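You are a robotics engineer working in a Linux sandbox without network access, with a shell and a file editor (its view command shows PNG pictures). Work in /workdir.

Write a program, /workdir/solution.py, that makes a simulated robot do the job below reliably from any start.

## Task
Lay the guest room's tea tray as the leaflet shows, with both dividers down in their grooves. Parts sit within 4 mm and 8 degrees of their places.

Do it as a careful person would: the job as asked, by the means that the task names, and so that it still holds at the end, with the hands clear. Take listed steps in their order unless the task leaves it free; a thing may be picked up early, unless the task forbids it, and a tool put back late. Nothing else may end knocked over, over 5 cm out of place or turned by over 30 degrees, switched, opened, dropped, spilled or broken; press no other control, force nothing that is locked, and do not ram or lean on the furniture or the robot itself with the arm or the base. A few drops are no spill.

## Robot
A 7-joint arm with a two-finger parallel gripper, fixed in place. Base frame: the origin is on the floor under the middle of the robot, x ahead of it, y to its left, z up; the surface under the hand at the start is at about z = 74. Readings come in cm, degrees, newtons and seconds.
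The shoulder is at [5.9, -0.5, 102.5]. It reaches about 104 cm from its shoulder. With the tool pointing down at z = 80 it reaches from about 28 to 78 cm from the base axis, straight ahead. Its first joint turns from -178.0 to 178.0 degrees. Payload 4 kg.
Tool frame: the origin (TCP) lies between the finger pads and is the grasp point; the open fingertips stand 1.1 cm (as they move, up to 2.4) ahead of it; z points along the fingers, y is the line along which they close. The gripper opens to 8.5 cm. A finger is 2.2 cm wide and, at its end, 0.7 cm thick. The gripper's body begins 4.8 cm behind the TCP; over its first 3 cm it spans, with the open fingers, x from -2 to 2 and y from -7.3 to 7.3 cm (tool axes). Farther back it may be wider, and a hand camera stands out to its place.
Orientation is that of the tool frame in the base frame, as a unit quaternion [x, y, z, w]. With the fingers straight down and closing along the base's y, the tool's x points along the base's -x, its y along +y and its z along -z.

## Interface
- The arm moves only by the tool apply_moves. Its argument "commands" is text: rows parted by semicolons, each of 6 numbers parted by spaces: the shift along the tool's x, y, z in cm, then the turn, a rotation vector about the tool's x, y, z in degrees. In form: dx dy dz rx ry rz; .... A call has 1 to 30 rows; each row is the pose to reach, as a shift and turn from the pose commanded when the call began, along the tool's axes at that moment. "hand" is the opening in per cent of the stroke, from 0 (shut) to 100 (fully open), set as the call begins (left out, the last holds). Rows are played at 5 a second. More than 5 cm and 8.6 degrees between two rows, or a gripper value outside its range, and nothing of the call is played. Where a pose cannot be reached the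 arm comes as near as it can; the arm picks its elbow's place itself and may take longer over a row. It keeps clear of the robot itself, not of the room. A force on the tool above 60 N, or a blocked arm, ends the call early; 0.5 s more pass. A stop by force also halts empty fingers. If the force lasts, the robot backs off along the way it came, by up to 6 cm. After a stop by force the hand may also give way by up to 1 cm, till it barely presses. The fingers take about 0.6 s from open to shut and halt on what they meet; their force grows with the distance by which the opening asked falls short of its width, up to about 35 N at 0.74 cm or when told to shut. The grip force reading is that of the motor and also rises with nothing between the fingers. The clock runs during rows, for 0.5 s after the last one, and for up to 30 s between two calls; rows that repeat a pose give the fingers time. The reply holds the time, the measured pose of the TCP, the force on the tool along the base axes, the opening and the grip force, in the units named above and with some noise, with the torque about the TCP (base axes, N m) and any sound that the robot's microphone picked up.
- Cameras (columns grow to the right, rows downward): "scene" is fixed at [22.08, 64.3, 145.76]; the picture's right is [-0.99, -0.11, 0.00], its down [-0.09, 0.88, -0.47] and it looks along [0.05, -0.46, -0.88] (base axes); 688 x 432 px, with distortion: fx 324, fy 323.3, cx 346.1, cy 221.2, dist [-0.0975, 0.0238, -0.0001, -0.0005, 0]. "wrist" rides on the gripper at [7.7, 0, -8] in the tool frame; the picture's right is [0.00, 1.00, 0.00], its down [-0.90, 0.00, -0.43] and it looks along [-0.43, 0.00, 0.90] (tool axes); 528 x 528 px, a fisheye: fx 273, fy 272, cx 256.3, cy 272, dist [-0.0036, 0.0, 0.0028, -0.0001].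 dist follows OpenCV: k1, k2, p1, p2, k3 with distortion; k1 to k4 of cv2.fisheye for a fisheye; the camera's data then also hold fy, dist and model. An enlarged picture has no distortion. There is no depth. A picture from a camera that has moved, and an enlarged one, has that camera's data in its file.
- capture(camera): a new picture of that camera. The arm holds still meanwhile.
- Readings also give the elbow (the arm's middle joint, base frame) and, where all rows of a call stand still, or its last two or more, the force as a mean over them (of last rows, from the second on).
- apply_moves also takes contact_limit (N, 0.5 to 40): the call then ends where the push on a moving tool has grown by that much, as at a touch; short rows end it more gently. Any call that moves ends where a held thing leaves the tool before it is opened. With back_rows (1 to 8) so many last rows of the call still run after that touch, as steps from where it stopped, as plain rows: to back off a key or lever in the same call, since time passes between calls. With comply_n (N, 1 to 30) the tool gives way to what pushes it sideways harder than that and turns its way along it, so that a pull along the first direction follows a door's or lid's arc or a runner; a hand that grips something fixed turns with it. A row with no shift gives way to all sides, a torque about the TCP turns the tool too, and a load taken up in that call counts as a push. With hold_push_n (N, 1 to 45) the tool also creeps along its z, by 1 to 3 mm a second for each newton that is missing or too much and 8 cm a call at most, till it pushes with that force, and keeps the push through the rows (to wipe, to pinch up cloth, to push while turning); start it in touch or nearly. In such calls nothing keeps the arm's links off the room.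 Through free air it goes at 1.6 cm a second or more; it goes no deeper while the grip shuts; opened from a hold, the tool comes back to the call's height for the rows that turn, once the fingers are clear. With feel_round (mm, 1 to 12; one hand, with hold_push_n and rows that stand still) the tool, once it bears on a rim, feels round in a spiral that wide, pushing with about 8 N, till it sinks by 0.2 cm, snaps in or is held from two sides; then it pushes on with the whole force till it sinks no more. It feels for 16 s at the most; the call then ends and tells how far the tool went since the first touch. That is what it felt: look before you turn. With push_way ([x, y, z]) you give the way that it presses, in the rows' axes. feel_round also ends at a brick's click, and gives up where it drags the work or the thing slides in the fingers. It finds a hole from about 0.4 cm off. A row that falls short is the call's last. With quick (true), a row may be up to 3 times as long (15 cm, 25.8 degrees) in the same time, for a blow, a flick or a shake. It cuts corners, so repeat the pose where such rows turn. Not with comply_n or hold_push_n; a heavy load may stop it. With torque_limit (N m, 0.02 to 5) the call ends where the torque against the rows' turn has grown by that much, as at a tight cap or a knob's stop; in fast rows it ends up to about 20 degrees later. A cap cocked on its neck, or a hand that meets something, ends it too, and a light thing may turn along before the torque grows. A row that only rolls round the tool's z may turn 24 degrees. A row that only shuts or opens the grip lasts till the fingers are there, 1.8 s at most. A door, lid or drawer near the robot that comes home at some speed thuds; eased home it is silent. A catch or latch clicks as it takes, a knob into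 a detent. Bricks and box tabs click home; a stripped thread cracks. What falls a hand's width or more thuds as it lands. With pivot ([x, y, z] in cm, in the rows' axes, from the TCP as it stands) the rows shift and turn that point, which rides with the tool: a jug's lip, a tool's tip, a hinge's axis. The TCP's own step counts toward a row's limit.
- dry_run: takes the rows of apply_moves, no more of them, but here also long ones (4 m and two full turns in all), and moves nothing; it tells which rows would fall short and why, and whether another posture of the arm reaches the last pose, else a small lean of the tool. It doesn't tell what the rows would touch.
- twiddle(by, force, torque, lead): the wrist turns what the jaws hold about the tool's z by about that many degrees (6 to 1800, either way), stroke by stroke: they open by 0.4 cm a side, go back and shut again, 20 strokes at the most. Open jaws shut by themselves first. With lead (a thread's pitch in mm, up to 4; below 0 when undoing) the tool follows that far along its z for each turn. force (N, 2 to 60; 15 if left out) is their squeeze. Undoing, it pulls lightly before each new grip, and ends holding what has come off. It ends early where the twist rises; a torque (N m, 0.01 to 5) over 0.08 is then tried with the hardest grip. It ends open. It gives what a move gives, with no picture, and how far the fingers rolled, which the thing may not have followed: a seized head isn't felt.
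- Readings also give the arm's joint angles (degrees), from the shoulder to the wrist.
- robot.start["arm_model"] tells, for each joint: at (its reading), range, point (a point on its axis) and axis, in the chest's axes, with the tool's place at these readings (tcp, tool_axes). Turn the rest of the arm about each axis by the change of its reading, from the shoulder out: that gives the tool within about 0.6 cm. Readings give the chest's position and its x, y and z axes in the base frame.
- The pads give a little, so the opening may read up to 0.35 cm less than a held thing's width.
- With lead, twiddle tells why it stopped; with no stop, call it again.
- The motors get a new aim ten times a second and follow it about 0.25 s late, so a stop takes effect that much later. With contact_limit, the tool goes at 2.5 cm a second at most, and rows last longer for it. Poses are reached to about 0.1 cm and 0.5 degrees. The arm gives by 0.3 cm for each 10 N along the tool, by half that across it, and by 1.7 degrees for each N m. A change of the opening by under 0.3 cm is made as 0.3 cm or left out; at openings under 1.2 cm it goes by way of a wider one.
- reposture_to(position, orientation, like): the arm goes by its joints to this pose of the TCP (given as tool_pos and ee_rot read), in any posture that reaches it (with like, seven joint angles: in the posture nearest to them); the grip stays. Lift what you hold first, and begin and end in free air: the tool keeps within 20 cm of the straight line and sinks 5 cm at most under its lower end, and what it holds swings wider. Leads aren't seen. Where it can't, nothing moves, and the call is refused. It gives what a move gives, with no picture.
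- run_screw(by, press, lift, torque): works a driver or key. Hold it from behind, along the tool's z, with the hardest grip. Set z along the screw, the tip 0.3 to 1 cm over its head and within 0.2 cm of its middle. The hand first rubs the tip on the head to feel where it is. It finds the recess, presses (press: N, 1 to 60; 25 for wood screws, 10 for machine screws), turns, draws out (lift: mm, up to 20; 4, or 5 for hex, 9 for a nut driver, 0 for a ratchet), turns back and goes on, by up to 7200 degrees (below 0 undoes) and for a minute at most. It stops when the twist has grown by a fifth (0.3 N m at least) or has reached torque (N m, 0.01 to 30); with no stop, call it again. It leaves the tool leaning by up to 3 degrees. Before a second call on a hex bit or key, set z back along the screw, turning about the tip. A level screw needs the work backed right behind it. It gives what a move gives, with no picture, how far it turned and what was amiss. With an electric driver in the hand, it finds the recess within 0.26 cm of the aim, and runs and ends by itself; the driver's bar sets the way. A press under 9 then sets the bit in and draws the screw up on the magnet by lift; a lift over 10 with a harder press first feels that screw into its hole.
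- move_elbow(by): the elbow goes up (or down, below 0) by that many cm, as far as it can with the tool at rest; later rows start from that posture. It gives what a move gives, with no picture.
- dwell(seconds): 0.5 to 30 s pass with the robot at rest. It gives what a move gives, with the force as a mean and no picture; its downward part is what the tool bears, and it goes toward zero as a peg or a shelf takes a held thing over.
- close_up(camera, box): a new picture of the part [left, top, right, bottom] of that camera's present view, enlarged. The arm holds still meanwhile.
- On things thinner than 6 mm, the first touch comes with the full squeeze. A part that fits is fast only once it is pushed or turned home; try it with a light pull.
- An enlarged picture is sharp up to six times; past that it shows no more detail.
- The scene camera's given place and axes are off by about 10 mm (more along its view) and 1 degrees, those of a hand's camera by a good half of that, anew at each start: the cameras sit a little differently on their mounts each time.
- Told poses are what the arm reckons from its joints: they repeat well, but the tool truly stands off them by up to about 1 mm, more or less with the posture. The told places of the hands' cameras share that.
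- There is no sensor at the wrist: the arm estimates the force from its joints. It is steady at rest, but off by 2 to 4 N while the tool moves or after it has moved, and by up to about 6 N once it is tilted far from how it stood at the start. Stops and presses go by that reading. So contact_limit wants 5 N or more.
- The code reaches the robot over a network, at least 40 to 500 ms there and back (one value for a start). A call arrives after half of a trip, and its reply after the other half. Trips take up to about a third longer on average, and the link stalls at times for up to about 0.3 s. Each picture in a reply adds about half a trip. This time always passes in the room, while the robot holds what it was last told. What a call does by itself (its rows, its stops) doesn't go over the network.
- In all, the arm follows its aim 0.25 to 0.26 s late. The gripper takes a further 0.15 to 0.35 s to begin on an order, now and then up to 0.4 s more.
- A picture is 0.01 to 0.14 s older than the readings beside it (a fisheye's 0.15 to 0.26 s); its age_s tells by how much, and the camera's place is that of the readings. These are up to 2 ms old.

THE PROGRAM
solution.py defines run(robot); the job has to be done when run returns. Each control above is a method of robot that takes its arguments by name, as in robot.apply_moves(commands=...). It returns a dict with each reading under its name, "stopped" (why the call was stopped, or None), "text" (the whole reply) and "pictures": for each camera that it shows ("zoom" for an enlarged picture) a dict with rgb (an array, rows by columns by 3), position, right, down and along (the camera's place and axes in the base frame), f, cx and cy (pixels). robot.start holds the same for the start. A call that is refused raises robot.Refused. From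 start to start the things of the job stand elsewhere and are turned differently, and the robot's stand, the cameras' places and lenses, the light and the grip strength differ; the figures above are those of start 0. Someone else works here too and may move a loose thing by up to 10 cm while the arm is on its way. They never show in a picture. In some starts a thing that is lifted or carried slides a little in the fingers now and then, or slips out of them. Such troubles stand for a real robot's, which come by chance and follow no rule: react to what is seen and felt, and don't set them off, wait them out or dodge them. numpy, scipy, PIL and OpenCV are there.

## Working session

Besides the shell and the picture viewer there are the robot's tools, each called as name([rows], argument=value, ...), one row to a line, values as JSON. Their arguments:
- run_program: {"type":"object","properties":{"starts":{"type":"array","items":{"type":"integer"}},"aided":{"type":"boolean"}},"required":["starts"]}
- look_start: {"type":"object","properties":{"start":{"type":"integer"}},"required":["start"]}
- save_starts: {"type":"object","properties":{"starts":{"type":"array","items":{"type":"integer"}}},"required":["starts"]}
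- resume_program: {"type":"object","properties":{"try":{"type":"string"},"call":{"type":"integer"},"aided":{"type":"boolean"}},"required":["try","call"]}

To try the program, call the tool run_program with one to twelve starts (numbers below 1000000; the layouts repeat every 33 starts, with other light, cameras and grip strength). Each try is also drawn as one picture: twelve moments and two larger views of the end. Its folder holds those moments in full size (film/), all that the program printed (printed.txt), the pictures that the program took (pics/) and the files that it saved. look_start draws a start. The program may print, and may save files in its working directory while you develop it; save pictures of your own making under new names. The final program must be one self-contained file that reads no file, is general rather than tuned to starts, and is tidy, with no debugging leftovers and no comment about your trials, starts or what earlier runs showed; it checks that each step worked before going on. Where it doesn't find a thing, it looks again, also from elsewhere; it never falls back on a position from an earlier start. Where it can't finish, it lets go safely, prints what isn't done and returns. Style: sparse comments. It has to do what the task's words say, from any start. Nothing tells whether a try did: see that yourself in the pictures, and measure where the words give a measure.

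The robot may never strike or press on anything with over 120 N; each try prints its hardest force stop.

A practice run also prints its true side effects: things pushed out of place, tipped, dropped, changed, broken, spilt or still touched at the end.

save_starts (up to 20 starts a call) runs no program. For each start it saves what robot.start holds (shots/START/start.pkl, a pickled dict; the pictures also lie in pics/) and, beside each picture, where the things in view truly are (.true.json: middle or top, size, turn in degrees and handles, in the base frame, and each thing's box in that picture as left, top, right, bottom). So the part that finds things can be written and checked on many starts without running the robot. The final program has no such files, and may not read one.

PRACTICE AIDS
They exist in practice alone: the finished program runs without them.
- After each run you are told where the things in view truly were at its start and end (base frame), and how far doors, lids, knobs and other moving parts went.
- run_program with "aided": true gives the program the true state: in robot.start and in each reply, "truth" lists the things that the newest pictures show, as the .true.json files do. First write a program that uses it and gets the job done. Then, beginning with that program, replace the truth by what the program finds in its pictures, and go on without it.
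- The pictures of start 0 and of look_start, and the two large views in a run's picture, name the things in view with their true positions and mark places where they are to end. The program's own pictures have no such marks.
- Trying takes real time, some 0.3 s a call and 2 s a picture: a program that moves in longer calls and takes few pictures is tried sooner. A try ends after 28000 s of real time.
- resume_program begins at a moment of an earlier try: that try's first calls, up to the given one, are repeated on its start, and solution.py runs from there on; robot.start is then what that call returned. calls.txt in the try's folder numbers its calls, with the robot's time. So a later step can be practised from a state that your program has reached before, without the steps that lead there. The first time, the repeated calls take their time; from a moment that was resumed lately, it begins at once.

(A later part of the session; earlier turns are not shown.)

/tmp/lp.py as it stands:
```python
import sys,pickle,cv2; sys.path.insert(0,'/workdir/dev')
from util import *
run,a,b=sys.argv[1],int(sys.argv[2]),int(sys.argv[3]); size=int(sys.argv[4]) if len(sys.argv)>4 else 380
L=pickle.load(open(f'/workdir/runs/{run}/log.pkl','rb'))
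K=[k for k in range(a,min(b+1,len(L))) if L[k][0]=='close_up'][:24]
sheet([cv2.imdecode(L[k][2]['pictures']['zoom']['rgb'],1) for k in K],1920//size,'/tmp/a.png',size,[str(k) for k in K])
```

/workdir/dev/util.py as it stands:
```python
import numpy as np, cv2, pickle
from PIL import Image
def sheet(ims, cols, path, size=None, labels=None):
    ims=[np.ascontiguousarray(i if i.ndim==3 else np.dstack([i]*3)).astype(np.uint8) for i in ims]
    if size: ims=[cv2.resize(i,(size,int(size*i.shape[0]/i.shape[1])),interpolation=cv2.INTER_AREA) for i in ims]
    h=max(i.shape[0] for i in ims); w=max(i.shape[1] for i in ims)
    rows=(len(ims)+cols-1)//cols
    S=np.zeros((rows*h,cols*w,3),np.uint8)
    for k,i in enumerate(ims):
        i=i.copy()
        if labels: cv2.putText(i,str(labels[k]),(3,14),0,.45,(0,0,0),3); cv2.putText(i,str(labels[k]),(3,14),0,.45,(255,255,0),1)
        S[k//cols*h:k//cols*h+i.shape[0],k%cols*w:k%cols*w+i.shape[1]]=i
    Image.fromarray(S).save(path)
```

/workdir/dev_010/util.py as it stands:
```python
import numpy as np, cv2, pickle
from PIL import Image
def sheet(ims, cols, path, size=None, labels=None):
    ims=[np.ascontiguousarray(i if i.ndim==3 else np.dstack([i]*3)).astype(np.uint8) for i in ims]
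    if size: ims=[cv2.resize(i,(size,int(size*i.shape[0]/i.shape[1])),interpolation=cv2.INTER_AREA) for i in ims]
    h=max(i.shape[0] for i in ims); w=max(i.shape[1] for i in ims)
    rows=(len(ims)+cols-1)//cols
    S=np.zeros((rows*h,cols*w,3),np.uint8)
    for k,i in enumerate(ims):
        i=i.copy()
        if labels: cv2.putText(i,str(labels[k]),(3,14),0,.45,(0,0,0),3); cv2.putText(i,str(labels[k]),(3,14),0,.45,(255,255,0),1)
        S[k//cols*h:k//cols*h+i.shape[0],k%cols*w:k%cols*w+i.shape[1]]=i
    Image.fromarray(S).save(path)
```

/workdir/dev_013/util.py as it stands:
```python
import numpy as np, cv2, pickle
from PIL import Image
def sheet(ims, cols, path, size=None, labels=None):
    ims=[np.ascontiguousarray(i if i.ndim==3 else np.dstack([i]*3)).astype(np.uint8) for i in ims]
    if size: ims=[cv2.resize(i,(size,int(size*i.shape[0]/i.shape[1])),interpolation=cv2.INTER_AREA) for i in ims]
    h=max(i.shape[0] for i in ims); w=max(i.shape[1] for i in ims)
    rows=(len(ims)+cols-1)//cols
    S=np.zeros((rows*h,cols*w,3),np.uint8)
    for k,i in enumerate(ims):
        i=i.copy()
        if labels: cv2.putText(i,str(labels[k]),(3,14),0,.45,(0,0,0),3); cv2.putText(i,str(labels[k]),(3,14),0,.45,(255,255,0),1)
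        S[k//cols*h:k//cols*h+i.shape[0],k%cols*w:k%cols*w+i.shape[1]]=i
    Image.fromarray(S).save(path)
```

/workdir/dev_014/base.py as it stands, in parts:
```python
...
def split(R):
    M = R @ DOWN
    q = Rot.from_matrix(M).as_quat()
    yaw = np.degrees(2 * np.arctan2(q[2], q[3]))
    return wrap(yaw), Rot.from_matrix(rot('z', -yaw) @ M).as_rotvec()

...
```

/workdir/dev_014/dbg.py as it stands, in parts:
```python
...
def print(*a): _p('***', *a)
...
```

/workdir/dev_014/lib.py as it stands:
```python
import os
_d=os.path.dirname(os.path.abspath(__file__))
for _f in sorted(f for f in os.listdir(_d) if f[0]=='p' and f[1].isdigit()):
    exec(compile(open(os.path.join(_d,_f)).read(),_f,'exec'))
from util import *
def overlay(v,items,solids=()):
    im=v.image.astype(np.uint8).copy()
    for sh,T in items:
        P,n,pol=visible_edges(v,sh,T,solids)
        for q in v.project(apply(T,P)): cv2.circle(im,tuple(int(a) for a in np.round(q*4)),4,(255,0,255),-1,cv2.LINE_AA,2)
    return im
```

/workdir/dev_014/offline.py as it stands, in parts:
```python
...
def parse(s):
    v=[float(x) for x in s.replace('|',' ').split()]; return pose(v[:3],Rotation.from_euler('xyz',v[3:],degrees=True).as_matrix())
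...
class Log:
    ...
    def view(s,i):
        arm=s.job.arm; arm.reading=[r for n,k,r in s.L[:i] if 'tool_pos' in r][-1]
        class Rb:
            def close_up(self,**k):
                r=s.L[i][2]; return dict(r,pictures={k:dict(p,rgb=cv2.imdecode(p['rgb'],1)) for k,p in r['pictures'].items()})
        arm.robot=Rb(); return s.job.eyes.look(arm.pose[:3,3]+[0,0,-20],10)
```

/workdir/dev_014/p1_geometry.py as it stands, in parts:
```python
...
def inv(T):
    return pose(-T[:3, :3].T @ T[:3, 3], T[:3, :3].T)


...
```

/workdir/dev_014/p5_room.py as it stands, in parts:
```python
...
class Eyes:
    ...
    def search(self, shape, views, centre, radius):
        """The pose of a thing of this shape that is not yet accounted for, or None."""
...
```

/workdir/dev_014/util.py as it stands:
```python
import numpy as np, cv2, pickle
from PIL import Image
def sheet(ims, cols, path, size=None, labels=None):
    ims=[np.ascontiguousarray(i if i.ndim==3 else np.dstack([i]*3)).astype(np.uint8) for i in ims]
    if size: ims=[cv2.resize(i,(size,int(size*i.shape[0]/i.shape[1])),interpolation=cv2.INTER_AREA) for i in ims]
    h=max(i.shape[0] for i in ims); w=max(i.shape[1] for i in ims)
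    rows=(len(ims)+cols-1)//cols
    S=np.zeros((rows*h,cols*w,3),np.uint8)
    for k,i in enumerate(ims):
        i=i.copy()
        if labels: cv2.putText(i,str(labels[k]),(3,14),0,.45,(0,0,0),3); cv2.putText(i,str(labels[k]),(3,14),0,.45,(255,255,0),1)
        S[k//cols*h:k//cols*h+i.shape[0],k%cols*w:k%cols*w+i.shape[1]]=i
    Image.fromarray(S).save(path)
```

View /tmp/a.png

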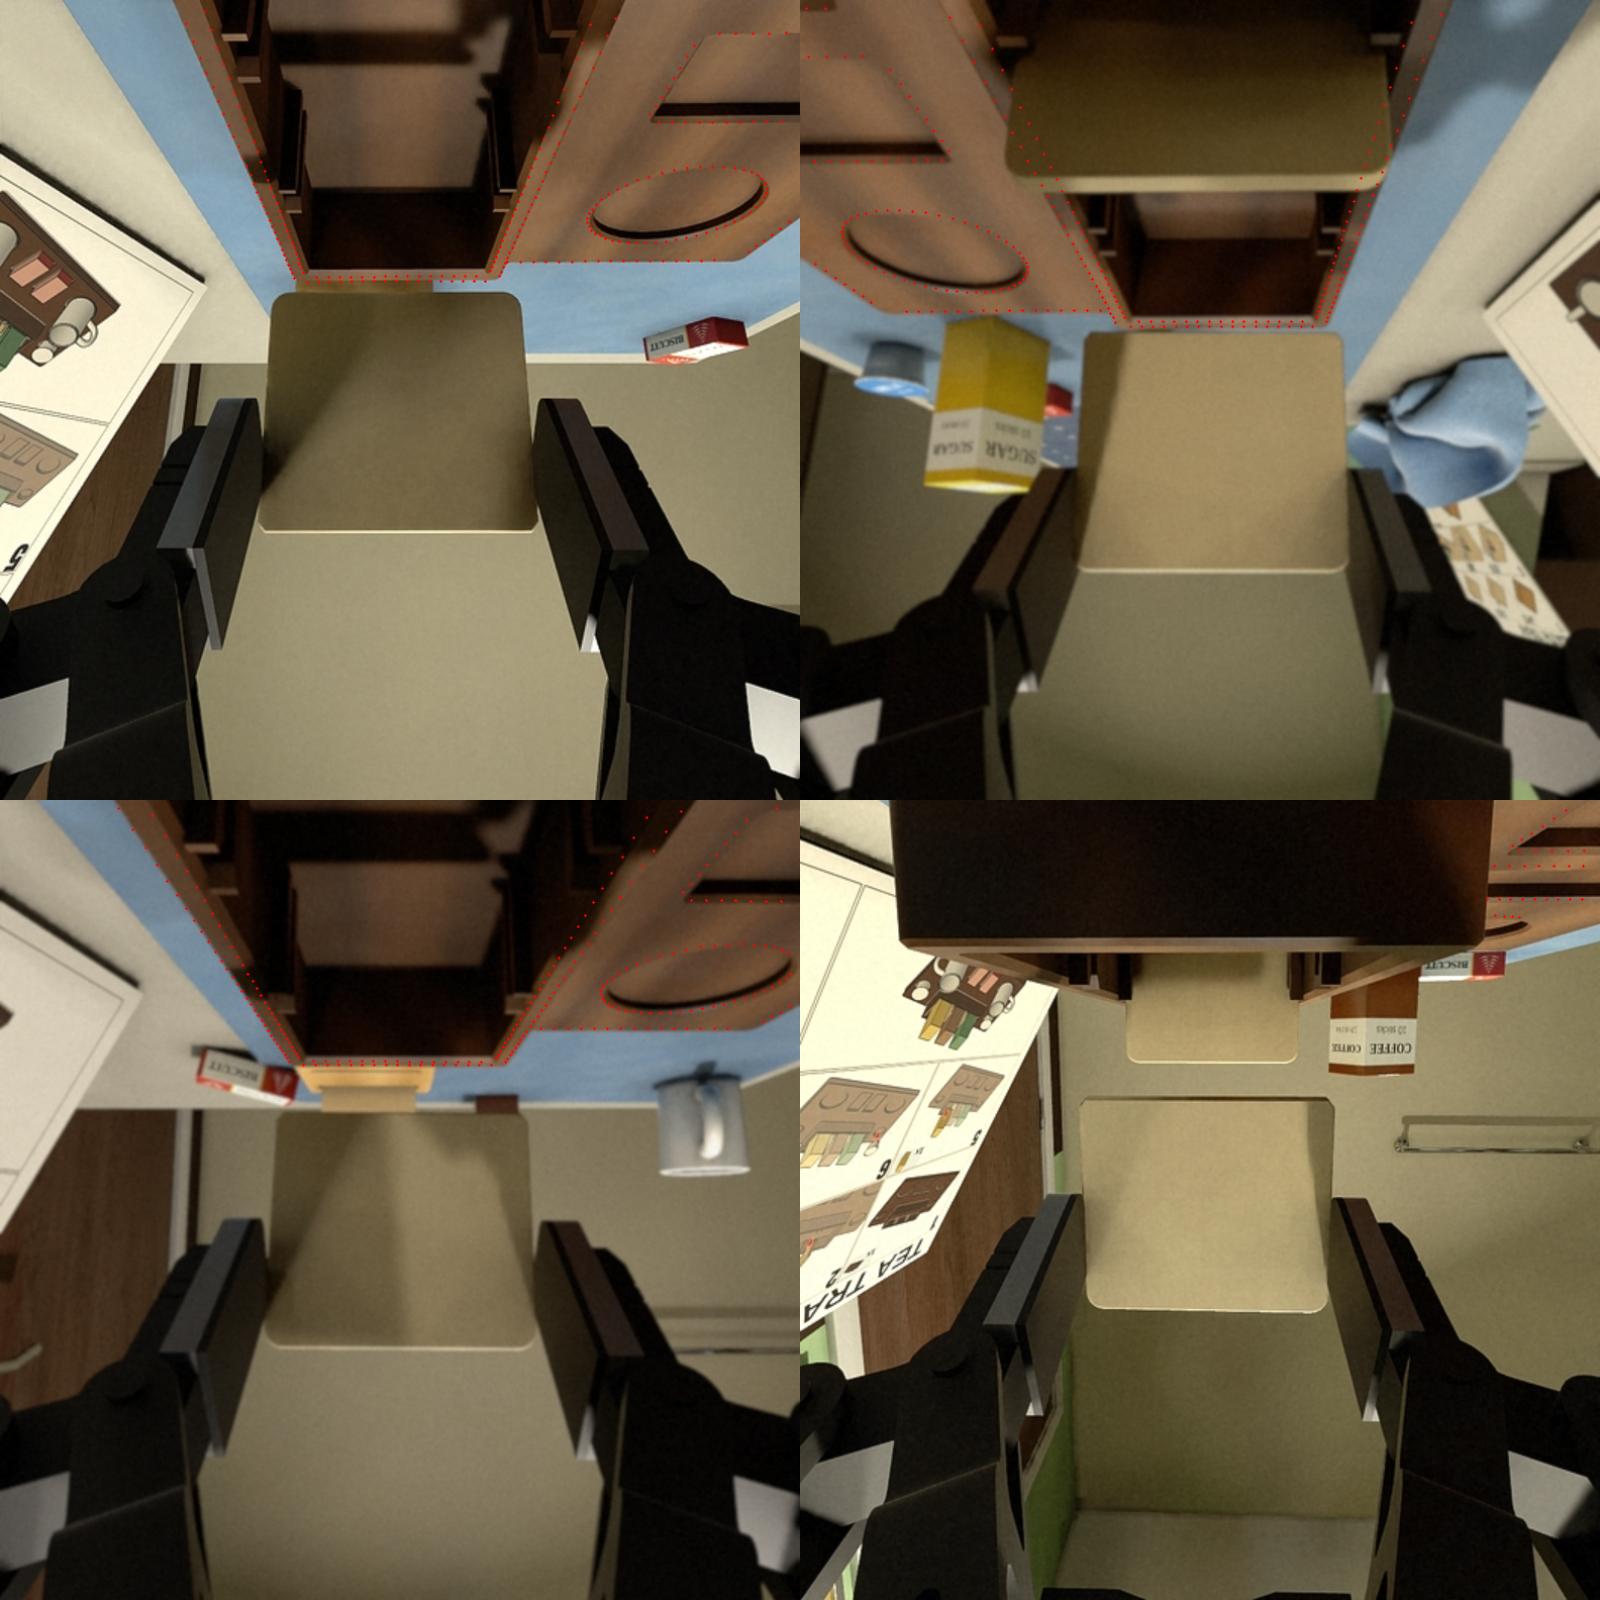

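```bash
cd /workdir; sed -n 17,135p runs/014_start39/trace.txt | cut -c1-170 | grep -v STOP
```

```text
 23    89  plan divider cost 1/0 w 5.6 gap 0.90 lean 0 0 twist 78 95 to [-2.60 5.80 4.50 | 0.0 0.0 180.0] 0.1s
 26    93  refit divider [-20.65 7.56 3.11 | 0.0 -0.0 180.0] 0.85/66
 29    98  picked open 5.59 force 19.0 inhand [-0.07 0.00 -0.03 | -0.2 -0.1 -0.1]
 31   100 *** dropped divider 3 [-16.69 7.08 7.10 | 0.0 -0.0 180.0]
 33   102 *** left divider: the divider slipped out
 40   115  search divider [-22.53 7.60 3.41 | -0.8 -53.2 0.5] 0.89 0.60 18.3s
 42   136  plan divider cost 166/90 w 5.6 gap 0.90 lean 1 52 twist -105 -61 to [-2.60 5.80 4.50 | 0.0 0.0 0.0] 0.4s
 45   140  refit divider [-22.53 7.60 3.39 | -0.2 -53.2 0.0] 0.84/47
 48   145  picked open 5.59 force 18.9 inhand [0.02 0.00 0.07 | -0.3 0.2 0.2]
 50   150  inhand [0.06 -0.04 -0.02 | 0.2 -2.2 -0.1] 0.86 F 19.1 0.1s
 52   151  inhand [0.10 -0.03 -0.05 | 0.3 -3.8 -0.1] 0.82 F 18.9 0.1s
 54   152  inhand [0.09 -0.04 -0.05 | 0.2 -3.5 0.4] 0.83 F 19.3 0.1s
 55   153  lined [-0.04 0.00 -0.04 | 0.3 -0.3 -0.3] tray [-0.04 -0.02 0.00 | 0.0 0.0 -0.0] 0.42/232
 56   155  lowered 1.98 [-0.02 -0.02 2.98 | -0.2 -0.0 -0.1] [1.8, 2.7, 1.8]
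 58   157  inhand [0.09 -0.01 -0.02 | 0.0 -3.2 -0.1] 0.85 F 18.5 0.1s
 59   158  lined [0.03 0.02 -0.08 | -0.1 -0.4 0.2] tray [-0.03 -0.00 0.00 | -0.0 0.0 -0.0] 0.42/228
 60   160  lowered 2.01 [-0.09 -0.04 3.01 | -0.1 -0.0 -0.2] [2.9, 1.0, 1.9]
 62   162  inhand [0.12 -0.05 -0.06 | 0.2 -5.2 0.1] 0.81 F 19.0 0.1s
 63   163  lined [0.03 -0.00 -0.04 | 0.2 -0.1 0.2] tray [0.04 -0.01 -0.00 | -0.0 0.0 -0.1] 0.40/229
 64   166  lowered 1.86 [-0.01 -0.09 2.91 | 0.3 0.1 0.3] [4.3, 0.9, 0.4]
 66   167  inhand [0.11 -0.01 -0.06 | 0.3 -4.2 0.9] 0.83 F 19.2 0.1s
 67   168  lined [0.00 0.01 0.01 | -0.2 0.3 -0.2] tray [0.01 -0.00 -0.00 | -0.0 0.0 -0.1] 0.39/225
 68   171  lowered 1.86 [0.01 0.13 2.90 | -0.1 -0.3 -0.1] [3.7, 0.8, 1.3]
 71   176  inhand [0.01 -0.02 -0.01 | -0.2 -1.5 0.2] 0.88 F 19.2 0.1s
 72   177  lined [0.12 0.02 -0.02 | 0.2 -0.2 -0.1] tray [0.01 -0.00 -0.00 | -0.0 0.0 -0.1] 0.39/225
 74   182  lowered 0.10 [0.05 0.01 0.09 | -0.1 0.2 -0.0] [0.4, -2.3, 5.4]
 82   197 review tray [0.01 -0.02 0.01 | -0.0 0.0 -0.0] 0.85/1591
 82   197 *** left divider: the divider does not go down
 85   202  plan divider cost 236/90 w 5.6 gap 0.90 lean 56 60 twist 103 68 to [-2.60 5.80 4.50 | -180.0 0.0 -180.0] 0.3s
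 89   212  refit divider [-22.69 7.69 3.55 | -3.1 -65.6 3.2] 0.47/45
 94   219 *** left divider: the divider was not caught
101   234  search divider [-22.49 7.42 3.45 | 0.3 52.1 -179.8] 0.90 0.64 12.1s
103   248  plan divider cost 154/90 w 5.6 gap 0.90 lean 7 45 twist -108 -63 to [-2.60 5.80 4.50 | 0.0 0.0 180.0] 0.4s
106   252  refit divider [-22.49 7.41 3.42 | 0.4 52.1 -179.7] 0.81/47
109   257  picked open 5.59 force 19.0 inhand [0.02 0.00 -0.03 | -0.2 0.1 0.1]
111   262  inhand [0.05 0.00 -0.15 | -0.4 -1.2 -2.7] 0.81 F 18.9 0.1s
113   263  inhand [-0.23 -0.12 -0.22 | -0.6 1.5 -2.3] 0.53 F 18.8 0.1s
114   264  lined [-0.03 -0.02 0.01 | -0.2 0.2 0.4] tray [0.40 -0.01 -0.00 | -0.0 -0.0 -0.2] 0.53/238
115   267  lowered 1.89 [0.10 0.02 2.55 | -0.0 -0.3 -0.2] [1.8, 2.0, 0.9]
117   268  inhand [0.07 -0.02 -0.13 | -0.6 -2.5 -0.2] 0.87 F 18.7 0.2s
119   269  inhand [-0.02 -0.07 -0.18 | -0.7 0.9 -0.3] 0.73 F 18.9 0.1s
121   270  inhand [0.07 -0.01 -0.14 | -0.8 -2.3 -0.1] 0.86 F 18.5 0.1s
123   272  inhand [0.00 -0.12 -0.24 | -0.5 -0.9 0.9] 0.56 F 17.9 0.1s
124   273  lined [-0.02 -0.03 -0.05 | -0.0 -0.1 0.0] tray [0.38 0.02 -0.00 | 0.0 -0.0 -0.1] 0.57/235
125   275  lowered 2.25 [-0.03 -0.10 2.86 | -0.0 -0.1 0.0] [2.9, 0.0, 2.0]
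127   277  inhand [-0.37 -0.17 -0.22 | -0.6 4.6 1.1] 0.52 F 18.9 0.4s
129   278  inhand [0.10 0.05 -0.15 | -0.7 -5.5 0.6] 0.70 F 19.0 0.2s
131   280  inhand [0.07 0.03 -0.14 | -0.5 -1.4 -0.1] 0.86 F 18.8 0.1s
133   281  inhand [0.10 0.02 -0.16 | -0.5 -3.5 -0.1] 0.82 F 18.3 0.2s
134   282  lined [-0.03 -0.02 0.01 | -0.3 -0.1 0.3] tray [-0.03 -0.02 0.00 | 0.0 0.0 0.1] 0.53/239
135   285  lowered 1.49 [-0.05 -0.08 2.08 | 0.0 0.2 0.2] [3.9, 1.9, 0.5]
137   286  inhand [0.12 0.02 -0.13 | -0.4 -3.6 -1.2] 0.88 F 18.6 0.2s
138   288  lined [0.05 -0.01 -0.07 | -0.0 0.1 -0.3] tray [0.03 -0.03 0.00 | -0.0 0.0 -0.0] 0.55/235
139   290  lowered 1.99 [-0.01 0.13 2.59 | -0.1 0.0 -0.4] [2.5, 0.8, 1.4]
142   295  inhand [0.29 0.02 -0.08 | -0.8 -4.1 -1.5] 0.84 F 18.2 0.1s
143   296  lined [-0.03 0.04 0.01 | -0.2 0.2 -0.2] tray [0.03 -0.03 0.00 | -0.0 0.0 -0.0] 0.55/235
145   302  lowered -0.08 [0.05 -0.02 -0.06 | 0.0 -0.1 0.1] [1.2, -1.2, 2.1]
153   317 review tray [0.02 -0.03 0.01 | -0.0 -0.0 0.0] 0.83/1596
153   317 *** left divider: the divider does not go down
156   322  plan divider cost 148/90 w 5.6 gap 0.90 lean 14 37 twist -111 -66 to [-2.60 5.80 4.50 | 0.0 0.0 180.0] 0.3s
159   326  refit divider [-22.42 7.50 3.25 | 6.5 49.7 -171.0] 0.71/41
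159   326  plan divider cost 152/90 w 5.6 gap 0.90 lean 6 45 twist -102 -63 to [-2.60 5.80 4.50 | 0.0 0.0 180.0] 0.3s
162   330  refit divider [-22.59 7.50 3.27 | 4.7 53.8 -174.3] 0.83/41
162   330  plan none 0.3s
162   330  plan divider cost 477/90 w 5.6 gap 0.90 lean 44 8 twist 99 73 to [-26.99 -5.47 0.22 | 53.3 90.0 -126.7] 3.2s
166   342  refit divider [-22.60 7.49 3.25 | 1.6 56.6 -178.3] 0.58/47
169   347  picked open 5.59 force 19.0 inhand [0.06 0.00 -0.06 | -0.0 0.1 -0.1]
171   351  inhand [0.02 0.06 -0.09 | -0.1 0.5 -0.9] 0.69 F 17.9 0.4s
172   353  lined [-0.03 -0.00 -0.00 | 0.1 0.1 -0.0] tray [0.03 0.01 0.00 | -0.0 0.0 0.1] 0.88/226
174   356  lowered -0.12 [-0.13 -0.02 0.02 | -0.4 -0.2 0.1] [1.1, 0.0, 2.1]
178   362  plan divider cost 1/0 w 5.6 gap 0.90 lean 0 0 twist 74 95 to [-2.60 5.80 4.50 | 0.0 0.0 180.0] 0.0s
181   365  refit divider [-24.58 7.54 2.84 | 0.3 1.7 179.9] 0.84/64
184   370  picked open 5.59 force 18.7 inhand [-0.01 0.00 0.01 | 0.2 0.2 0.4]
186   373 *** dropped divider 4 [-18.54 7.02 7.21 | 0.4 1.1 -180.0]
188   375 *** left divider: the divider slipped out
195   388  search divider [-19.92 7.33 2.21 | 129.2 -90.0 50.7] 0.94 0.57 20.8s
197   411  plan divider cost 130/30 w 5.6 gap 0.90 lean 38 53 twist 99 70 to [-2.60 5.80 4.50 | 0.0 0.0 180.0] 0.1s
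200   419  refit divider [-19.92 7.33 2.21 | 133.1 -90.0 46.8] 0.66/64
203   425  picked open 5.59 force 19.1 inhand [0.02 0.00 0.04 | -0.3 -0.0 -0.1]
205   429  inhand [-0.11 -0.00 -0.15 | -0.1 3.9 0.0] 0.81 F 18.8 0.1s
207   430  inhand [-0.15 0.01 -0.16 | -0.2 5.1 0.1] 0.70 F 18.7 0.1s
208   432  lined [0.00 -0.02 0.01 | 0.2 0.1 0.3] tray [-0.12 -0.03 -0.00 | -0.0 0.0 -0.2] 0.56/279
209   434  lowered 2.86 [-0.03 0.10 2.86 | 0.2 0.1 0.3] [0.5, -2.6, 2.8]
211   436  inhand [-0.00 -0.05 -0.07 | -0.2 0.5 0.0] 0.84 F 18.4 0.1s
213   437  inhand [-0.14 -0.05 -0.13 | -0.1 5.0 -0.3] 0.73 F 19.0 0.1s
215   438  inhand [0.02 -0.03 -0.04 | -0.2 -0.0 -0.3] 0.84 F 19.1 0.1s
217   439  inhand [-0.11 0.00 -0.14 | -0.2 3.8 0.4] 0.81 F 19.4 0.1s
218   440  lined [-0.01 -0.06 -0.02 | -0.2 -0.1 -0.2] tray [-0.10 -0.04 -0.00 | -0.0 -0.0 -0.0] 0.55/294
219   443  lowered 2.89 [-0.01 0.00 2.89 | -0.2 -0.1 -0.2] [-1.8, -2.5, 2.4]
221   444  inhand [-0.16 -0.02 -0.15 | -0.2 5.3 0.2] 0.70 F 19.0 0.1s
222   445  lined [-0.02 -0.02 -0.03 | 0.1 0.4 0.2] tray [-0.25 -0.02 -0.00 | 0.0 0.0 -0.2] 0.59/282
223   448  lowered 2.88 [0.04 -0.13 2.88 | 0.3 0.0 -0.4] [-0.2, -2.9, 1.5]
225   449  inhand [0.03 -0.01 -0.03 | -0.3 -0.4 0.1] 0.85 F 18.8 0.1s
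227   450  inhand [-0.08 -0.02 -0.12 | -0.1 3.1 0.3] 0.82 F 18.7 0.1s
229   452  inhand [0.05 -0.01 -0.02 | -0.1 -0.7 0.5] 0.86 F 18.7 0.1s
231   453  inhand [-0.07 -0.02 -0.10 | -0.0 2.8 0.3] 0.85 F 19.2 0.1s
232   454  lined [-0.00 -0.03 0.01 | 0.2 0.3 -0.3] tray [-0.11 -0.01 0.00 | 0.0 0.0 -0.1] 0.55/296
233   456  lowered 2.92 [0.03 0.02 2.92 | -0.3 0.1 0.1] [0.4, -3.5, 2.1]
236   462  inhand [-0.02 -0.04 0.06 | -0.2 1.3 -0.2] 0.91 F 18.5 0.1s
237   463  lined [0.07 0.01 -0.06 | -0.1 0.1 0.2] tray [-0.11 -0.01 0.00 | 0.0 0.0 -0.1] 0.55/296
239   468  lowered 0.02 [0.01 -0.01 0.01 | -0.0 0.1 0.0] [3.5, 0.5, 3.8]
247   481 review tray [0.01 -0.03 0.01 | -0.0 -0.0 0.0] 0.84/1596
247   481 *** left divider: the divider does not go down
250   486  plan divider cost 200/90 w 5.6 gap 0.90 lean 45 45 twist 97 77 to [2.60 5.80 4.50 | 180.0 0.0 0.0] 0.2s
253   494  refit divider [-27.00 -5.33 0.21 | -74.0 90.0 106.5] 0.81/81
258   502 *** right divider: the divider was not caught
265   516  search divider [-32.10 1.24 0.21 | 44.7 90.0 -130.6] 0.91 0.55 21.8s
```

```bash
cd /workdir; sed -n 28,95p runs/014_start37/trace.txt | cut -c1-170 | grep -v STOP; tail -22 runs/014_start37/trace.txt | cut -c1-170
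```

```text
 53   144  lined [-0.01 -0.07 -0.01 | -0.1 0.3 0.0] tray [-0.05 0.02 0.00 | -0.0 0.0 0.0] 0.68/245
 55   150  lowered -0.08 [-0.04 -0.01 -0.17 | -0.2 0.0 0.0] [1.2, -0.6, -0.4]
 61   159  INSPECT left divider OK [-0.08 -0.03 0.00 | 180.0 0.0 -0.1] 0.85/143 tray [0.00 -0.01 0.02 | 0.0 0.0 0.0] 0.87/601
 63   163  plan divider cost 1/0 w 5.6 gap 0.90 lean 0 0 twist 73 101 to [2.60 5.80 4.50 | 0.0 0.0 180.0] 0.0s
 66   167  refit divider [-24.29 7.45 3.09 | 0.0 -0.0 -180.0] 0.81/66
 69   173  picked open 5.6 force 18.1 inhand [-0.01 0.00 -0.01 | 0.1 -0.3 0.0]
 71   176 *** dropped divider 3 [-20.17 7.34 7.17 | 0.3 -0.4 -180.0]
 73   178 *** right divider: the divider slipped out
 80   192  search divider [-21.66 8.97 0.78 | 35.1 -60.7 -126.0] 0.80 0.94 14.2s
 82   209  plan none 0.0s
 82   209  plan none 0.0s
 82   209 *** right divider: the divider cannot be taken where it lies
 89   222  search divider [-27.09 7.62 1.41 | -1.0 61.2 -0.8] 0.86 0.64 18.7s
 91   243  plan divider cost 155/90 w 5.6 gap 0.90 lean 39 23 twist -88 -94 to [2.60 5.80 4.50 | 0.0 0.0 0.0] 0.2s
 95   253  refit divider None 0.39/42
 95   253 *** right divider: the divider is no longer there
102   267  search divider [-26.95 7.62 1.24 | 171.7 76.4 -7.8] 0.78 0.71 16.7s
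104   286  plan divider cost 224/90 w 5.6 gap 0.90 lean 46 60 twist -130 -53 to [2.60 5.80 4.50 | 0.0 0.0 180.0] 0.0s
108   296  refit divider [-26.95 7.58 1.04 | -174.0 71.7 5.8] 0.77/59
111   302  picked open 5.6 force 17.4 inhand [0.05 0.00 0.01 | -0.1 -0.2 0.1]
113   308  inhand [-0.23 -0.09 -0.03 | -0.3 12.1 1.8] 0.75 F 17.8 0.0s
115   310  inhand [-0.18 -0.11 -0.01 | -0.4 12.1 1.8] 0.75 F 17.3 0.1s
116   311  lined [0.04 -0.03 -0.00 | -0.1 -0.3 0.0] tray [0.00 0.00 0.00 | 0.0 0.0 0.0] 0.48/24
117   314  lowered 1.76 [0.04 0.00 3.05 | 0.0 0.2 0.2] [-0.4, 1.3, 4.5]
119   315  inhand [-0.26 -0.09 0.04 | -0.6 16.3 2.7] 0.74 F 18.6 0.1s
121   316  inhand [-0.18 -0.10 0.04 | -0.5 14.2 2.3] 0.77 F 18.3 0.1s
122   318  lined [-0.04 0.01 -0.01 | 0.0 -0.2 -0.2] tray [0.00 0.00 0.00 | 0.0 0.0 0.0] 0.39/14
123   321  lowered 0.78 [0.09 -0.06 2.17 | 0.2 0.2 -0.3] [-1.1, 0.3, 3.2]
125   322  inhand [-0.16 -0.06 0.04 | -0.4 12.3 2.2] 0.76 F 17.8 0.1s
126   324  lined [-0.02 0.04 -0.01 | 0.5 -0.1 0.1] tray [0.00 0.00 0.00 | 0.0 0.0 0.0] 0.42/20
127   327  lowered 1.44 [0.06 -0.05 2.85 | -0.3 -0.3 0.2] [-0.3, -0.8, 2.1]
129   328  inhand [-0.20 -0.11 0.06 | -0.5 13.7 2.5] 0.68 F 17.8 0.1s
130   330  lined [-0.06 -0.01 0.01 | -0.1 -0.2 -0.0] tray [0.40 -0.09 -0.00 | 0.0 -0.0 0.1] 0.57/32
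131   332  lowered 1.74 [0.06 -0.02 3.15 | -0.1 -0.2 -0.0] [-2.0, 0.2, 3.4]
134   339  inhand [-0.55 0.02 0.06 | -0.4 13.3 2.3] 0.82 F 17.8 0.1s
135   341  lined [-0.01 0.02 -0.01 | 0.0 0.1 -0.1] tray [0.40 -0.09 -0.00 | 0.0 -0.0 0.1] 0.57/32
137   346  lowered 0.05 [-0.30 -0.03 -0.03 | -0.1 -0.1 0.1] [1.6, -0.8, 3.6]
145   363 review tray [-0.00 -0.02 0.02 | -0.0 -0.0 -0.0] 0.94/1614
145   363 *** right divider: the divider does not go down
148   369  plan none 0.0s
148   369  plan divider cost 244/30 w 5.6 gap 0.90 lean 2 15 twist 68 68 to [-33.00 -1.54 0.19 | -24.1 90.0 155.9] 1.4s
151   378  refit divider None 0.32/74
151   378 *** right divider: the divider is no longer there
158   392  search divider [-21.82 6.28 1.73 | 10.7 -88.4 79.3] 0.92 0.94 20.3s
160   414  plan none 0.0s
160   414  plan none 0.0s
160   414  plan coffee carton cost 2/0 w 4.6 gap 0.90 lean 0 0 twist 44 61 to [-33.00 -1.54 4.39 | -0.0 -0.0 -179.9] 0.6s
163   422  refit coffee carton [-21.20 -4.73 4.39 | 0.0 -0.0 151.4] 0.89/177
166   427  picked open 4.55 force 7.0 inhand [-0.03 0.00 -0.06 | 0.0 -0.0 -0.4]
168   431 *** dropped coffee carton 7 [-32.99 -1.55 6.86 | -0.0 0.1 -179.6]
170   433 *** right divider: the coffee carton slipped out
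177   447  search coffee carton [-29.38 -2.55 4.40 | -0.0 -0.0 155.4] 0.95 0.82 0.9s
179   450  plan none 0.0s
179   450  plan none 0.0s
179   450  plan coffee carton cost 2/0 w 4.6 gap 0.90 lean 0 0 twist 39 61 to [-33.00 -1.54 4.39 | -0.0 -0.0 -179.9] 0.4s
182   458  refit coffee carton [-29.37 -2.55 4.39 | -0.0 -0.0 155.2] 0.89/177
185   463  picked open 4.55 force 6.5 inhand [0.05 0.00 -0.05 | -0.1 0.1 0.2]
187   466  inhand [0.04 0.04 -0.02 | -0.3 -0.5 -0.0] 0.86 F 6.4 0.1s
188   467  lined [0.04 -0.03 0.10 | -0.3 0.1 -0.0] tray [-0.03 -0.03 0.00 | -0.0 0.0 0.0] 0.91/222
190   471  lowered 0.39 [-0.03 -0.03 0.39 | -0.1 0.1 -0.1] [0.7, 0.9, 0.3]
194   479  plan tea carton cost 3/0 w 4.6 gap 0.90 lean 0 0 twist 24 93 to [-5.20 5.80 6.40 | 0.0 0.0 180.0] 0.2s
197   484  refit tea carton [30.09 -4.54 4.39 | 0.0 -0.0 72.4] 0.93/177
200   490  picked open 4.55 force 6.7 inhand [-0.02 0.00 -0.01 | -0.1 -0.1 -0.2]
485  1053 *** right cup: the cup slipped out
492  1068  search cup [21.34 2.86 3.20 | 0.0 0.0 33.5] 0.93 1.00 1.6s
494  1072  plan cup cost 2/0 w 5.7 gap 0.90 lean 0 0 twist -26 -67 to [9.80 -4.80 4.30 | 0.0 0.0 0.0] 0.0s
497  1079  refit cup [21.34 2.86 3.20 | 0.0 0.0 33.5] 0.82/220
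500  1085  picked open 5.56 force 18.5 inhand [-0.01 0.00 0.04 | -0.3 -0.0 0.1]
502  1089  inhand [-0.00 -0.00 -0.00 | -0.7 0.1 0.1] 0.74 F 18.7 0.9s
503  1091  lined [0.04 0.04 0.02 | 0.3 -0.1 0.0] tray [-0.04 0.06 0.00 | -0.0 -0.0 -0.1] 0.77/131
505  1095  lowered -0.03 [-0.00 0.05 -0.03 | 0.2 -0.0 0.0] [0.6, 0.1, 0.6]
511  1105  INSPECT right cup OK [-0.01 0.08 0.00 | -0.0 -0.0 0.1] 0.79/98 tray [-0.01 0.00 0.01 | -0.0 -0.0 -0.1] 0.88/256
513  1109  plan none 0.0s
513  1109  plan none 0.0s
513  1109 *** right divider: the divider cannot be taken where it lies
520  1123  search divider [-21.83 6.32 1.72 | 12.8 -88.8 77.1] 0.91 0.91 23.7s
522  1149  plan none 0.0s
522  1149  plan none 0.1s
522  1149 *** right divider: the divider cannot be taken where it lies
529  1163  search divider [-21.81 6.29 1.67 | 12.8 -88.5 77.2] 0.90 0.96 23.5s
531  1189  plan none 0.0s
531  1189  plan none 0.0s
531  1189 *** right divider: the divider cannot be taken where it lies
538  1201 review tray [0.00 -0.01 0.01 | -0.0 -0.0 -0.0] 0.89/1089
538  1201 *** Not done: right divider
```

```bash
cd /workdir; awk '$1>=400' runs/014_start45/trace.txt | cut -c1-170 | head -70; python3 /tmp/lp.py 014_start45 410 450 380
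```

```text
400   808  plan cup cost 17/8 w 5.7 gap 0.90 lean 8 8 twist 50 71 to [9.80 -4.80 4.30 | 0.0 0.0 0.0] 0.1s
403   815  refit cup [23.63 8.23 3.21 | -0.0 -0.0 -30.0] 0.92/163
406   822  picked open 5.64 force 17.1 inhand [0.06 -0.03 -0.02 | 0.4 0.0 0.0]
408   825 *** dropped cup 4 [19.81 4.69 6.60 | 0.2 -0.2 -21.4]
410   827 *** right cup: the cup slipped out
417   842  search cup [22.07 1.81 2.89 | 88.1 23.4 3.1] 0.86 1.00 6.1s
419   850  plan none 0.0s
419   850  plan cup cost 343/27 w 5.7 gap 0.90 lean 7 5 twist 19 -79 to [-26.98 -13.51 3.20 | 90.0 25.0 -45.1] 5.8s
422   863  refit cup [22.09 1.82 2.84 | 88.0 23.0 2.8] 0.74/126
425   870  picked open 5.76 force 17.6 inhand [0.03 -0.04 0.06 | -0.3 0.1 -0.1]
428   880  inhand [0.34 -0.75 0.05 | -13.2 -6.7 -1.1] 0.74 F 17.1 0.3s
430   882  inhand [0.39 -0.90 0.06 | -13.0 -6.7 -1.0] 0.53 F 17.1 0.1s
431   884  lined [-0.01 0.01 0.01 | 0.0 0.2 -0.1] tray [0.00 -0.05 -0.00 | 0.0 0.0 -0.1] 0.80/219
433   888  lowered -0.08 [0.05 -0.06 0.02 | 0.0 -0.1 0.2] [1.1, 0.8, -2.3]
437   894  plan none 0.3s
437   894  plan cup cost 110/11 w 5.7 gap 0.90 lean 55 38 twist -92 45 to [-26.98 -13.51 3.20 | -0.0 -0.0 44.9] 4.3s
440   905  refit cup [-27.15 -13.63 2.72 | 88.5 22.3 -43.4] 0.70/207
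440   905  plan none 0.1s
440   905  plan cup cost 340/27 w 5.7 gap 0.90 lean 8 5 twist -76 -79 to [-26.98 -13.51 3.20 | 90.0 25.0 -45.1] 7.4s
443   918  refit cup [-27.15 -13.63 2.72 | 88.6 22.2 -43.3] 0.77/126
446   924  picked open 5.76 force 17.6 inhand [0.06 -0.10 -0.02 | -0.1 0.2 -0.6]
448   927  inhand [0.05 -0.08 -0.02 | 1.1 0.1 -1.6] 0.75 F 17.8 0.7s
449   929  lined [-0.01 -0.03 0.04 | -0.1 0.2 -0.1] tray [0.01 -0.01 0.00 | -0.0 0.0 0.0] 0.90/48
451   933  lowered -0.10 [0.02 -0.11 -0.01 | -0.1 -0.4 0.1] [0.9, 0.3, -2.3]
455   939  plan none 0.3s
455   939  plan cup cost 110/11 w 5.7 gap 0.90 lean 55 38 twist -93 45 to [-26.98 -13.51 3.20 | -0.0 -0.0 44.9] 3.6s
458   948  refit cup [-27.28 -13.54 2.73 | 88.4 22.4 -44.2] 0.72/207
458   948  plan none 0.1s
458   948  plan cup cost 340/27 w 5.7 gap 0.90 lean 8 5 twist -77 -79 to [-26.98 -13.51 3.20 | 90.0 25.0 -45.1] 7.3s
461   960  refit cup [-27.27 -13.54 2.72 | 88.6 22.3 -44.1] 0.77/126
464   967  picked open 5.76 force 17.9 inhand [0.08 -0.14 0.05 | 0.1 0.1 -0.1]
466   969  inhand [0.20 -0.39 -0.04 | -3.5 -2.8 -1.1] 0.40 F 17.3 0.6s
468   971  inhand [0.14 -0.21 0.01 | 1.2 -0.1 -1.5] 0.57 F 17.3 0.1s
470   973  inhand [0.09 -0.16 0.02 | 0.9 -0.5 -0.8] 0.71 F 17.4 0.6s
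471   975  lined [0.03 0.07 0.05 | -0.1 -0.2 0.1] tray [-0.01 -0.00 0.00 | -0.0 0.0 0.0] 0.90/48
473   979  lowered -0.13 [0.07 -0.12 0.01 | -0.2 -0.2 0.1] [0.8, 0.3, -2.0]
477   984  plan none 0.3s
477   984  plan cup cost 110/11 w 5.7 gap 0.90 lean 55 38 twist -93 45 to [-26.98 -13.51 3.20 | -0.0 -0.0 44.9] 4.1s
480   994  refit cup [-27.21 -13.53 2.70 | 88.2 22.3 -44.5] 0.73/207
480   994  plan none 0.1s
480   994  plan cup cost 340/27 w 5.7 gap 0.90 lean 8 5 twist -77 -79 to [-26.98 -13.51 3.20 | 90.0 25.0 -45.1] 8.2s
483  1008  refit cup [-27.20 -13.53 2.69 | 88.5 22.2 -44.3] 0.73/126
486  1014  picked open 5.76 force 17.2 inhand [0.10 -0.17 -0.10 | -0.0 -0.0 -0.4]
488  1016  inhand [0.05 -0.13 -0.12 | 1.3 -0.1 -1.0] 0.74 F 17.6 0.7s
489  1018  lined [-0.04 0.02 0.04 | 0.3 -0.1 0.1] tray [-0.01 -0.01 0.00 | -0.0 0.0 0.0] 0.90/47
491  1022  lowered -0.02 [0.05 0.00 0.06 | 0.1 -0.2 -0.3] [0.9, -0.6, -2.5]
495  1028  plan none 0.3s
495  1028  plan cup cost 110/11 w 5.7 gap 0.90 lean 55 38 twist -92 45 to [-26.98 -13.51 3.20 | -0.0 -0.0 44.9] 4.0s
498  1038  refit cup [-27.25 -13.65 2.72 | 88.4 22.6 -44.1] 0.70/207
498  1038  plan none 0.1s
498  1038  plan cup cost 340/27 w 5.7 gap 0.90 lean 8 5 twist -77 -79 to [-26.98 -13.51 3.20 | 90.0 25.0 -45.1] 7.6s
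501  1051  refit cup [-27.23 -13.64 2.70 | 88.7 22.4 -44.0] 0.78/126
504  1057  picked open 5.76 force 17.3 inhand [0.10 -0.17 -0.00 | -0.0 0.1 -0.1]
506  1059  inhand [0.01 -0.05 -0.00 | 1.0 -0.1 -0.5] 0.77 F 18.5 0.5s
507  1061  lined [0.02 0.03 0.03 | 0.2 0.2 0.2] tray [-0.01 0.03 0.00 | -0.0 0.0 0.0] 0.88/48
509  1065  lowered 0.01 [-0.01 0.01 0.06 | 0.1 0.2 0.1] [-0.5, 1.1, -1.4]
513  1071  plan none 0.3s
513  1071  plan cup cost 110/11 w 5.7 gap 0.90 lean 55 38 twist -93 45 to [-26.98 -13.51 3.20 | -0.0 -0.0 44.9] 3.6s
516  1080  refit cup [-27.26 -13.63 2.71 | 88.1 22.3 -45.1] 0.74/207
516  1080  plan none 0.1s
516  1080  plan cup cost 340/27 w 5.7 gap 0.90 lean 8 5 twist -78 -79 to [-26.98 -13.51 3.20 | 90.0 25.0 -45.1] 6.9s
519  1093  refit cup [-27.25 -13.62 2.70 | 88.4 22.3 -44.9] 0.75/126
522  1099  picked open 5.76 force 17.6 inhand [0.07 -0.12 -0.03 | -0.0 -0.1 -0.4]
524  1101  inhand [0.08 -0.10 -0.05 | 1.5 0.2 -1.1] 0.73 F 17.6 0.7s
525  1103  lined [0.08 0.01 -0.01 | 0.2 0.1 -0.2] tray [-0.01 -0.02 0.00 | -0.0 0.0 0.0] 0.90/47
527  1107  lowered -0.06 [0.03 -0.07 -0.01 | -0.1 -0.5 0.5] [0.5, -0.1, -1.3]
531  1113  plan none 0.3s
531  1113  plan cup cost 110/11 w 5.7 gap 0.90 lean 55 38 twist -94 45 to [-26.98 -13.51 3.20 | -0.0 -0.0 44.9] 3.7s
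534  1122  refit cup [-27.28 -13.57 2.69 | 88.2 22.4 -45.5] 0.73/207
534  1122  plan none 0.2s
```

View /tmp/a.png

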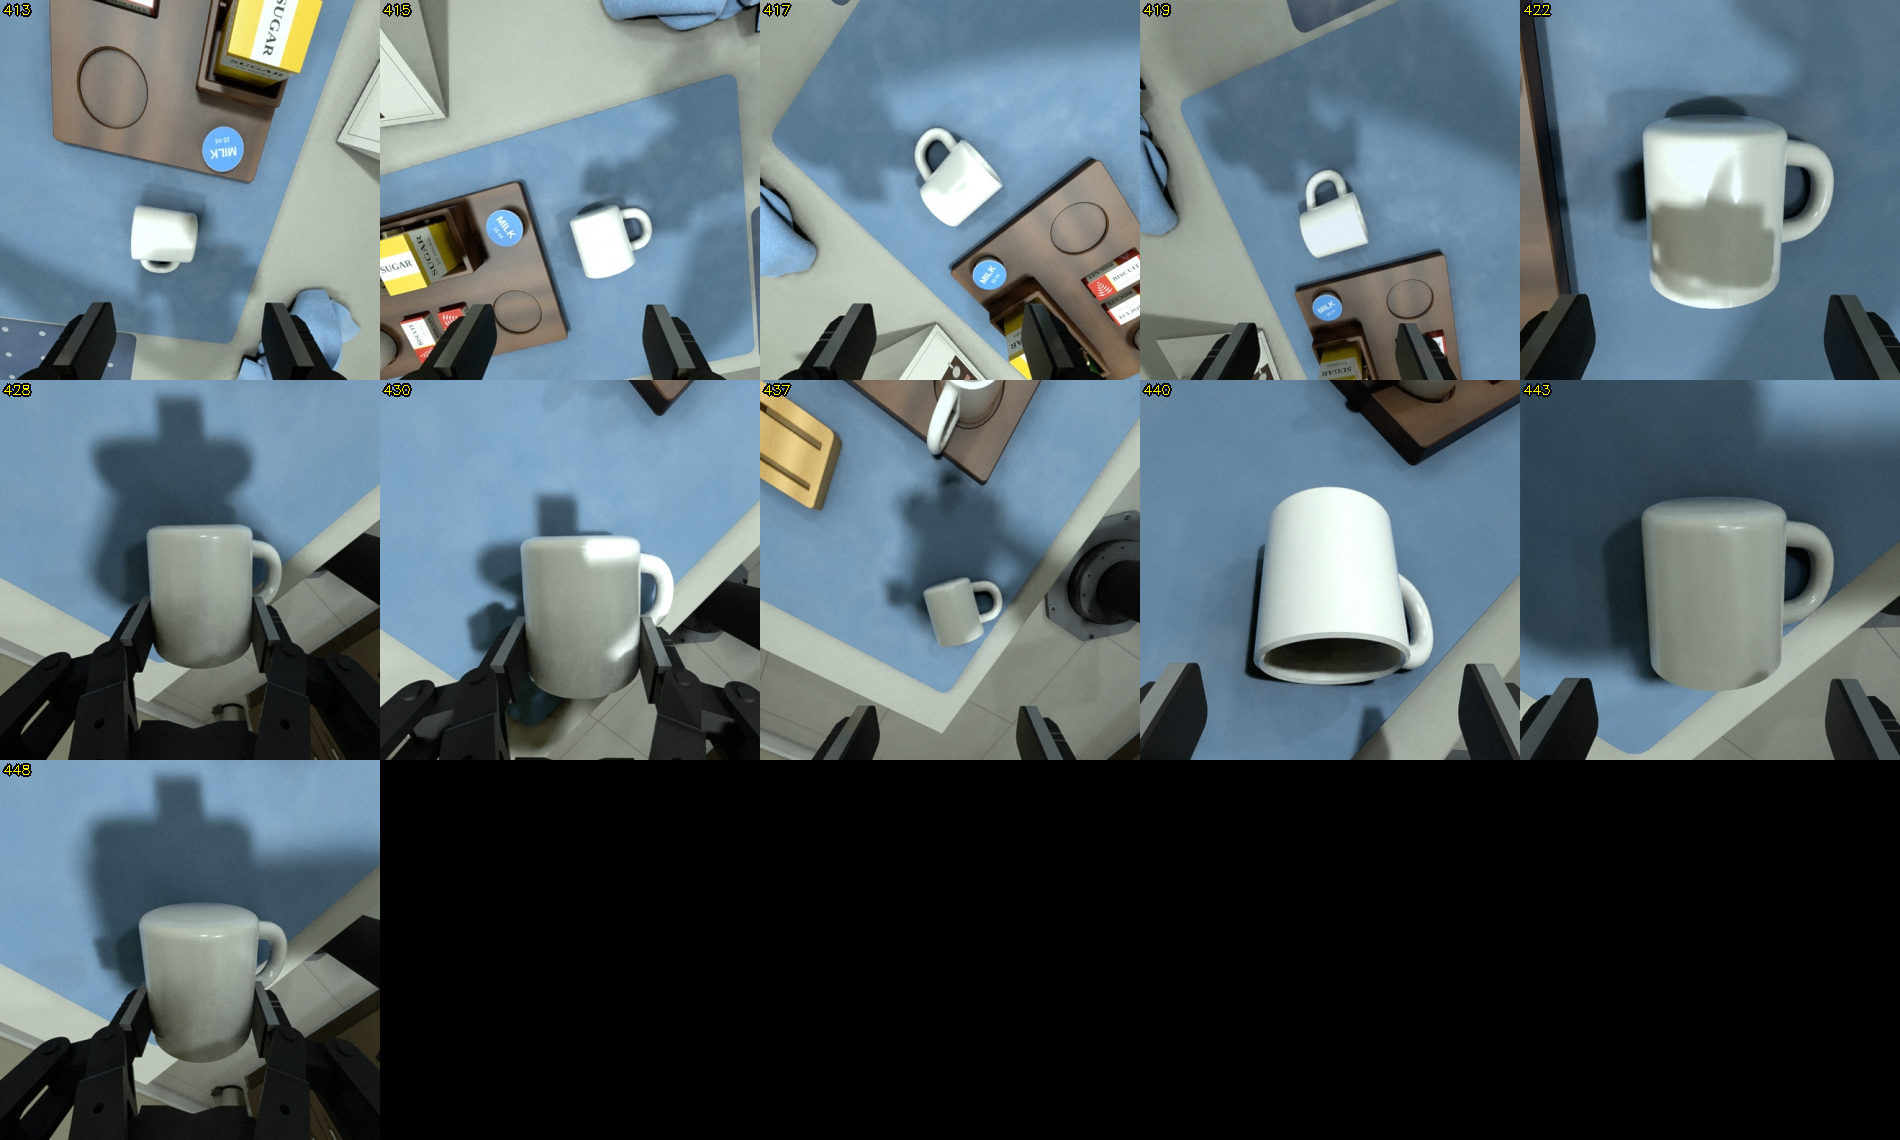

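```bash
cd /workdir/dev; cat /tmp/pl2.py; cat > /tmp/ih.py <<'E'
import sys; sys.path.insert(0,'/workdir/dev')
from offline import *
import glob,os
out=[]
for run in sorted(os.path.basename(p) for p in glob.glob('/workdir/runs/01[0-4]_start*')):
    if not os.path.exists(f'/workdir/runs/{run}/log.pkl'): continue
    try: g=Log(run)
    except Exception as e: print(run,e); continue
    last=None; cur=None
    for l in g.tr:
        w=l.split()
        if len(w)<4 or not w[0].isdigit(): continue
        k=int(w[0])
        if w[2]=='plan' and w[3]!='none': width=float(re.search(r' w ([\d.]+)',l).group(1)); cost=float(re.search(r'cost \d+/(\d+)',l).group(1))
        if w[2]=='refit' and '[' in l: last=(w[3],g.room.tray@parse(re.findall(r'\[(.*?)\]',l)[0]))
        if w[2]=='picked':
            g.job.arm.reading=g.L[k][2]; H=inv(g.job.arm.pose)@last[1]
            if last[0]=='divider': H[1,3]=0
            cur=(last[0],H,width,cost)
        if w[2]=='inhand' and cur[0]=='divider':
            v=g.view(k); v.blurs={}; v.image=v.image.astype(np.uint8)
            out.append((run,k,v,g.job.arm.pose,cur[1],cur[2],cur[3],l,g.room.tray))
    print(run,len(out))
for i in range(0,len(out),30): pickle.dump(out[i:i+30],open(f'/tmp/ih_{i//30}.pkl','wb'))
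E
python3 /tmp/ih.py | tail -3; ls -la /tmp/ih_*
```

```text
import sys; sys.path.insert(0,'/workdir/dev'); sys.path.insert(0,'/tmp')
from pl import *
rng=np.random.default_rng(int(sys.argv[1])); t0=time.time()
while time.time()-t0<520:
    run=rng.choice(['012_start0','012_start1','012_start3','012_start10','012_start14','012_start11']); 
    cache=globals().setdefault('C',{})
    if run not in cache: g=Log(run); g.L=g.L[:1]; cache[run]=(g,[p.pose for p in g.room.parts])
    g,P=cache[run]; r=g.room; k=rng.choice([0,1,2,3,4,5,6,7,8,9,10])
    for i,p in enumerate(r.parts): p.pose,p.slot=(r.goal(SLOTS[i]),SLOTS[i]) if i<k else (P[i],None)
    part=r.parts[k]; sh=part.shape
    for _ in range(100):
        R=sh.rests[rng.integers(sh is not DIVIDER,len(sh.rests))][0]; t=rng.uniform(0,.6)
        at=(1-t)*P[k][:3,3]+t*r.goal(SLOTS[k])[:3,3]+rng.normal(size=3)*3
        fl=r.floors_at(at,3)
        if len(fl)>1: continue
        T=resting(sh,rot('z',rng.uniform(0,360))@R,at,fl.pop())
        if clearance(apply(T,sh.hull),r.things(part))>.1 and clearance(apply(T,sh.hull),r.floors())>-.05: break
    part.pose=T
    print(run,sh.name,fmt(T,r.tray),solve(g.job,part,SLOTS[k]),flush=True)
014_start42 175
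014_start45 178
014_start46 180
-rw-r--r-- 1 agent agent 25199340 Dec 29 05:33 /tmp/ih_0.pkl
-rw-r--r-- 1 agent agent 25197772 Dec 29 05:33 /tmp/ih_1.pkl
-rw-r--r-- 1 agent agent 25193482 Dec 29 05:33 /tmp/ih_2.pkl
-rw-r--r-- 1 agent agent 25194150 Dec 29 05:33 /tmp/ih_3.pkl
-rw-r--r-- 1 agent agent 25193653 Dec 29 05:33 /tmp/ih_4.pkl
-rw-r--r-- 1 agent agent 25195751 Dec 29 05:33 /tmp/ih_5.pkl
```

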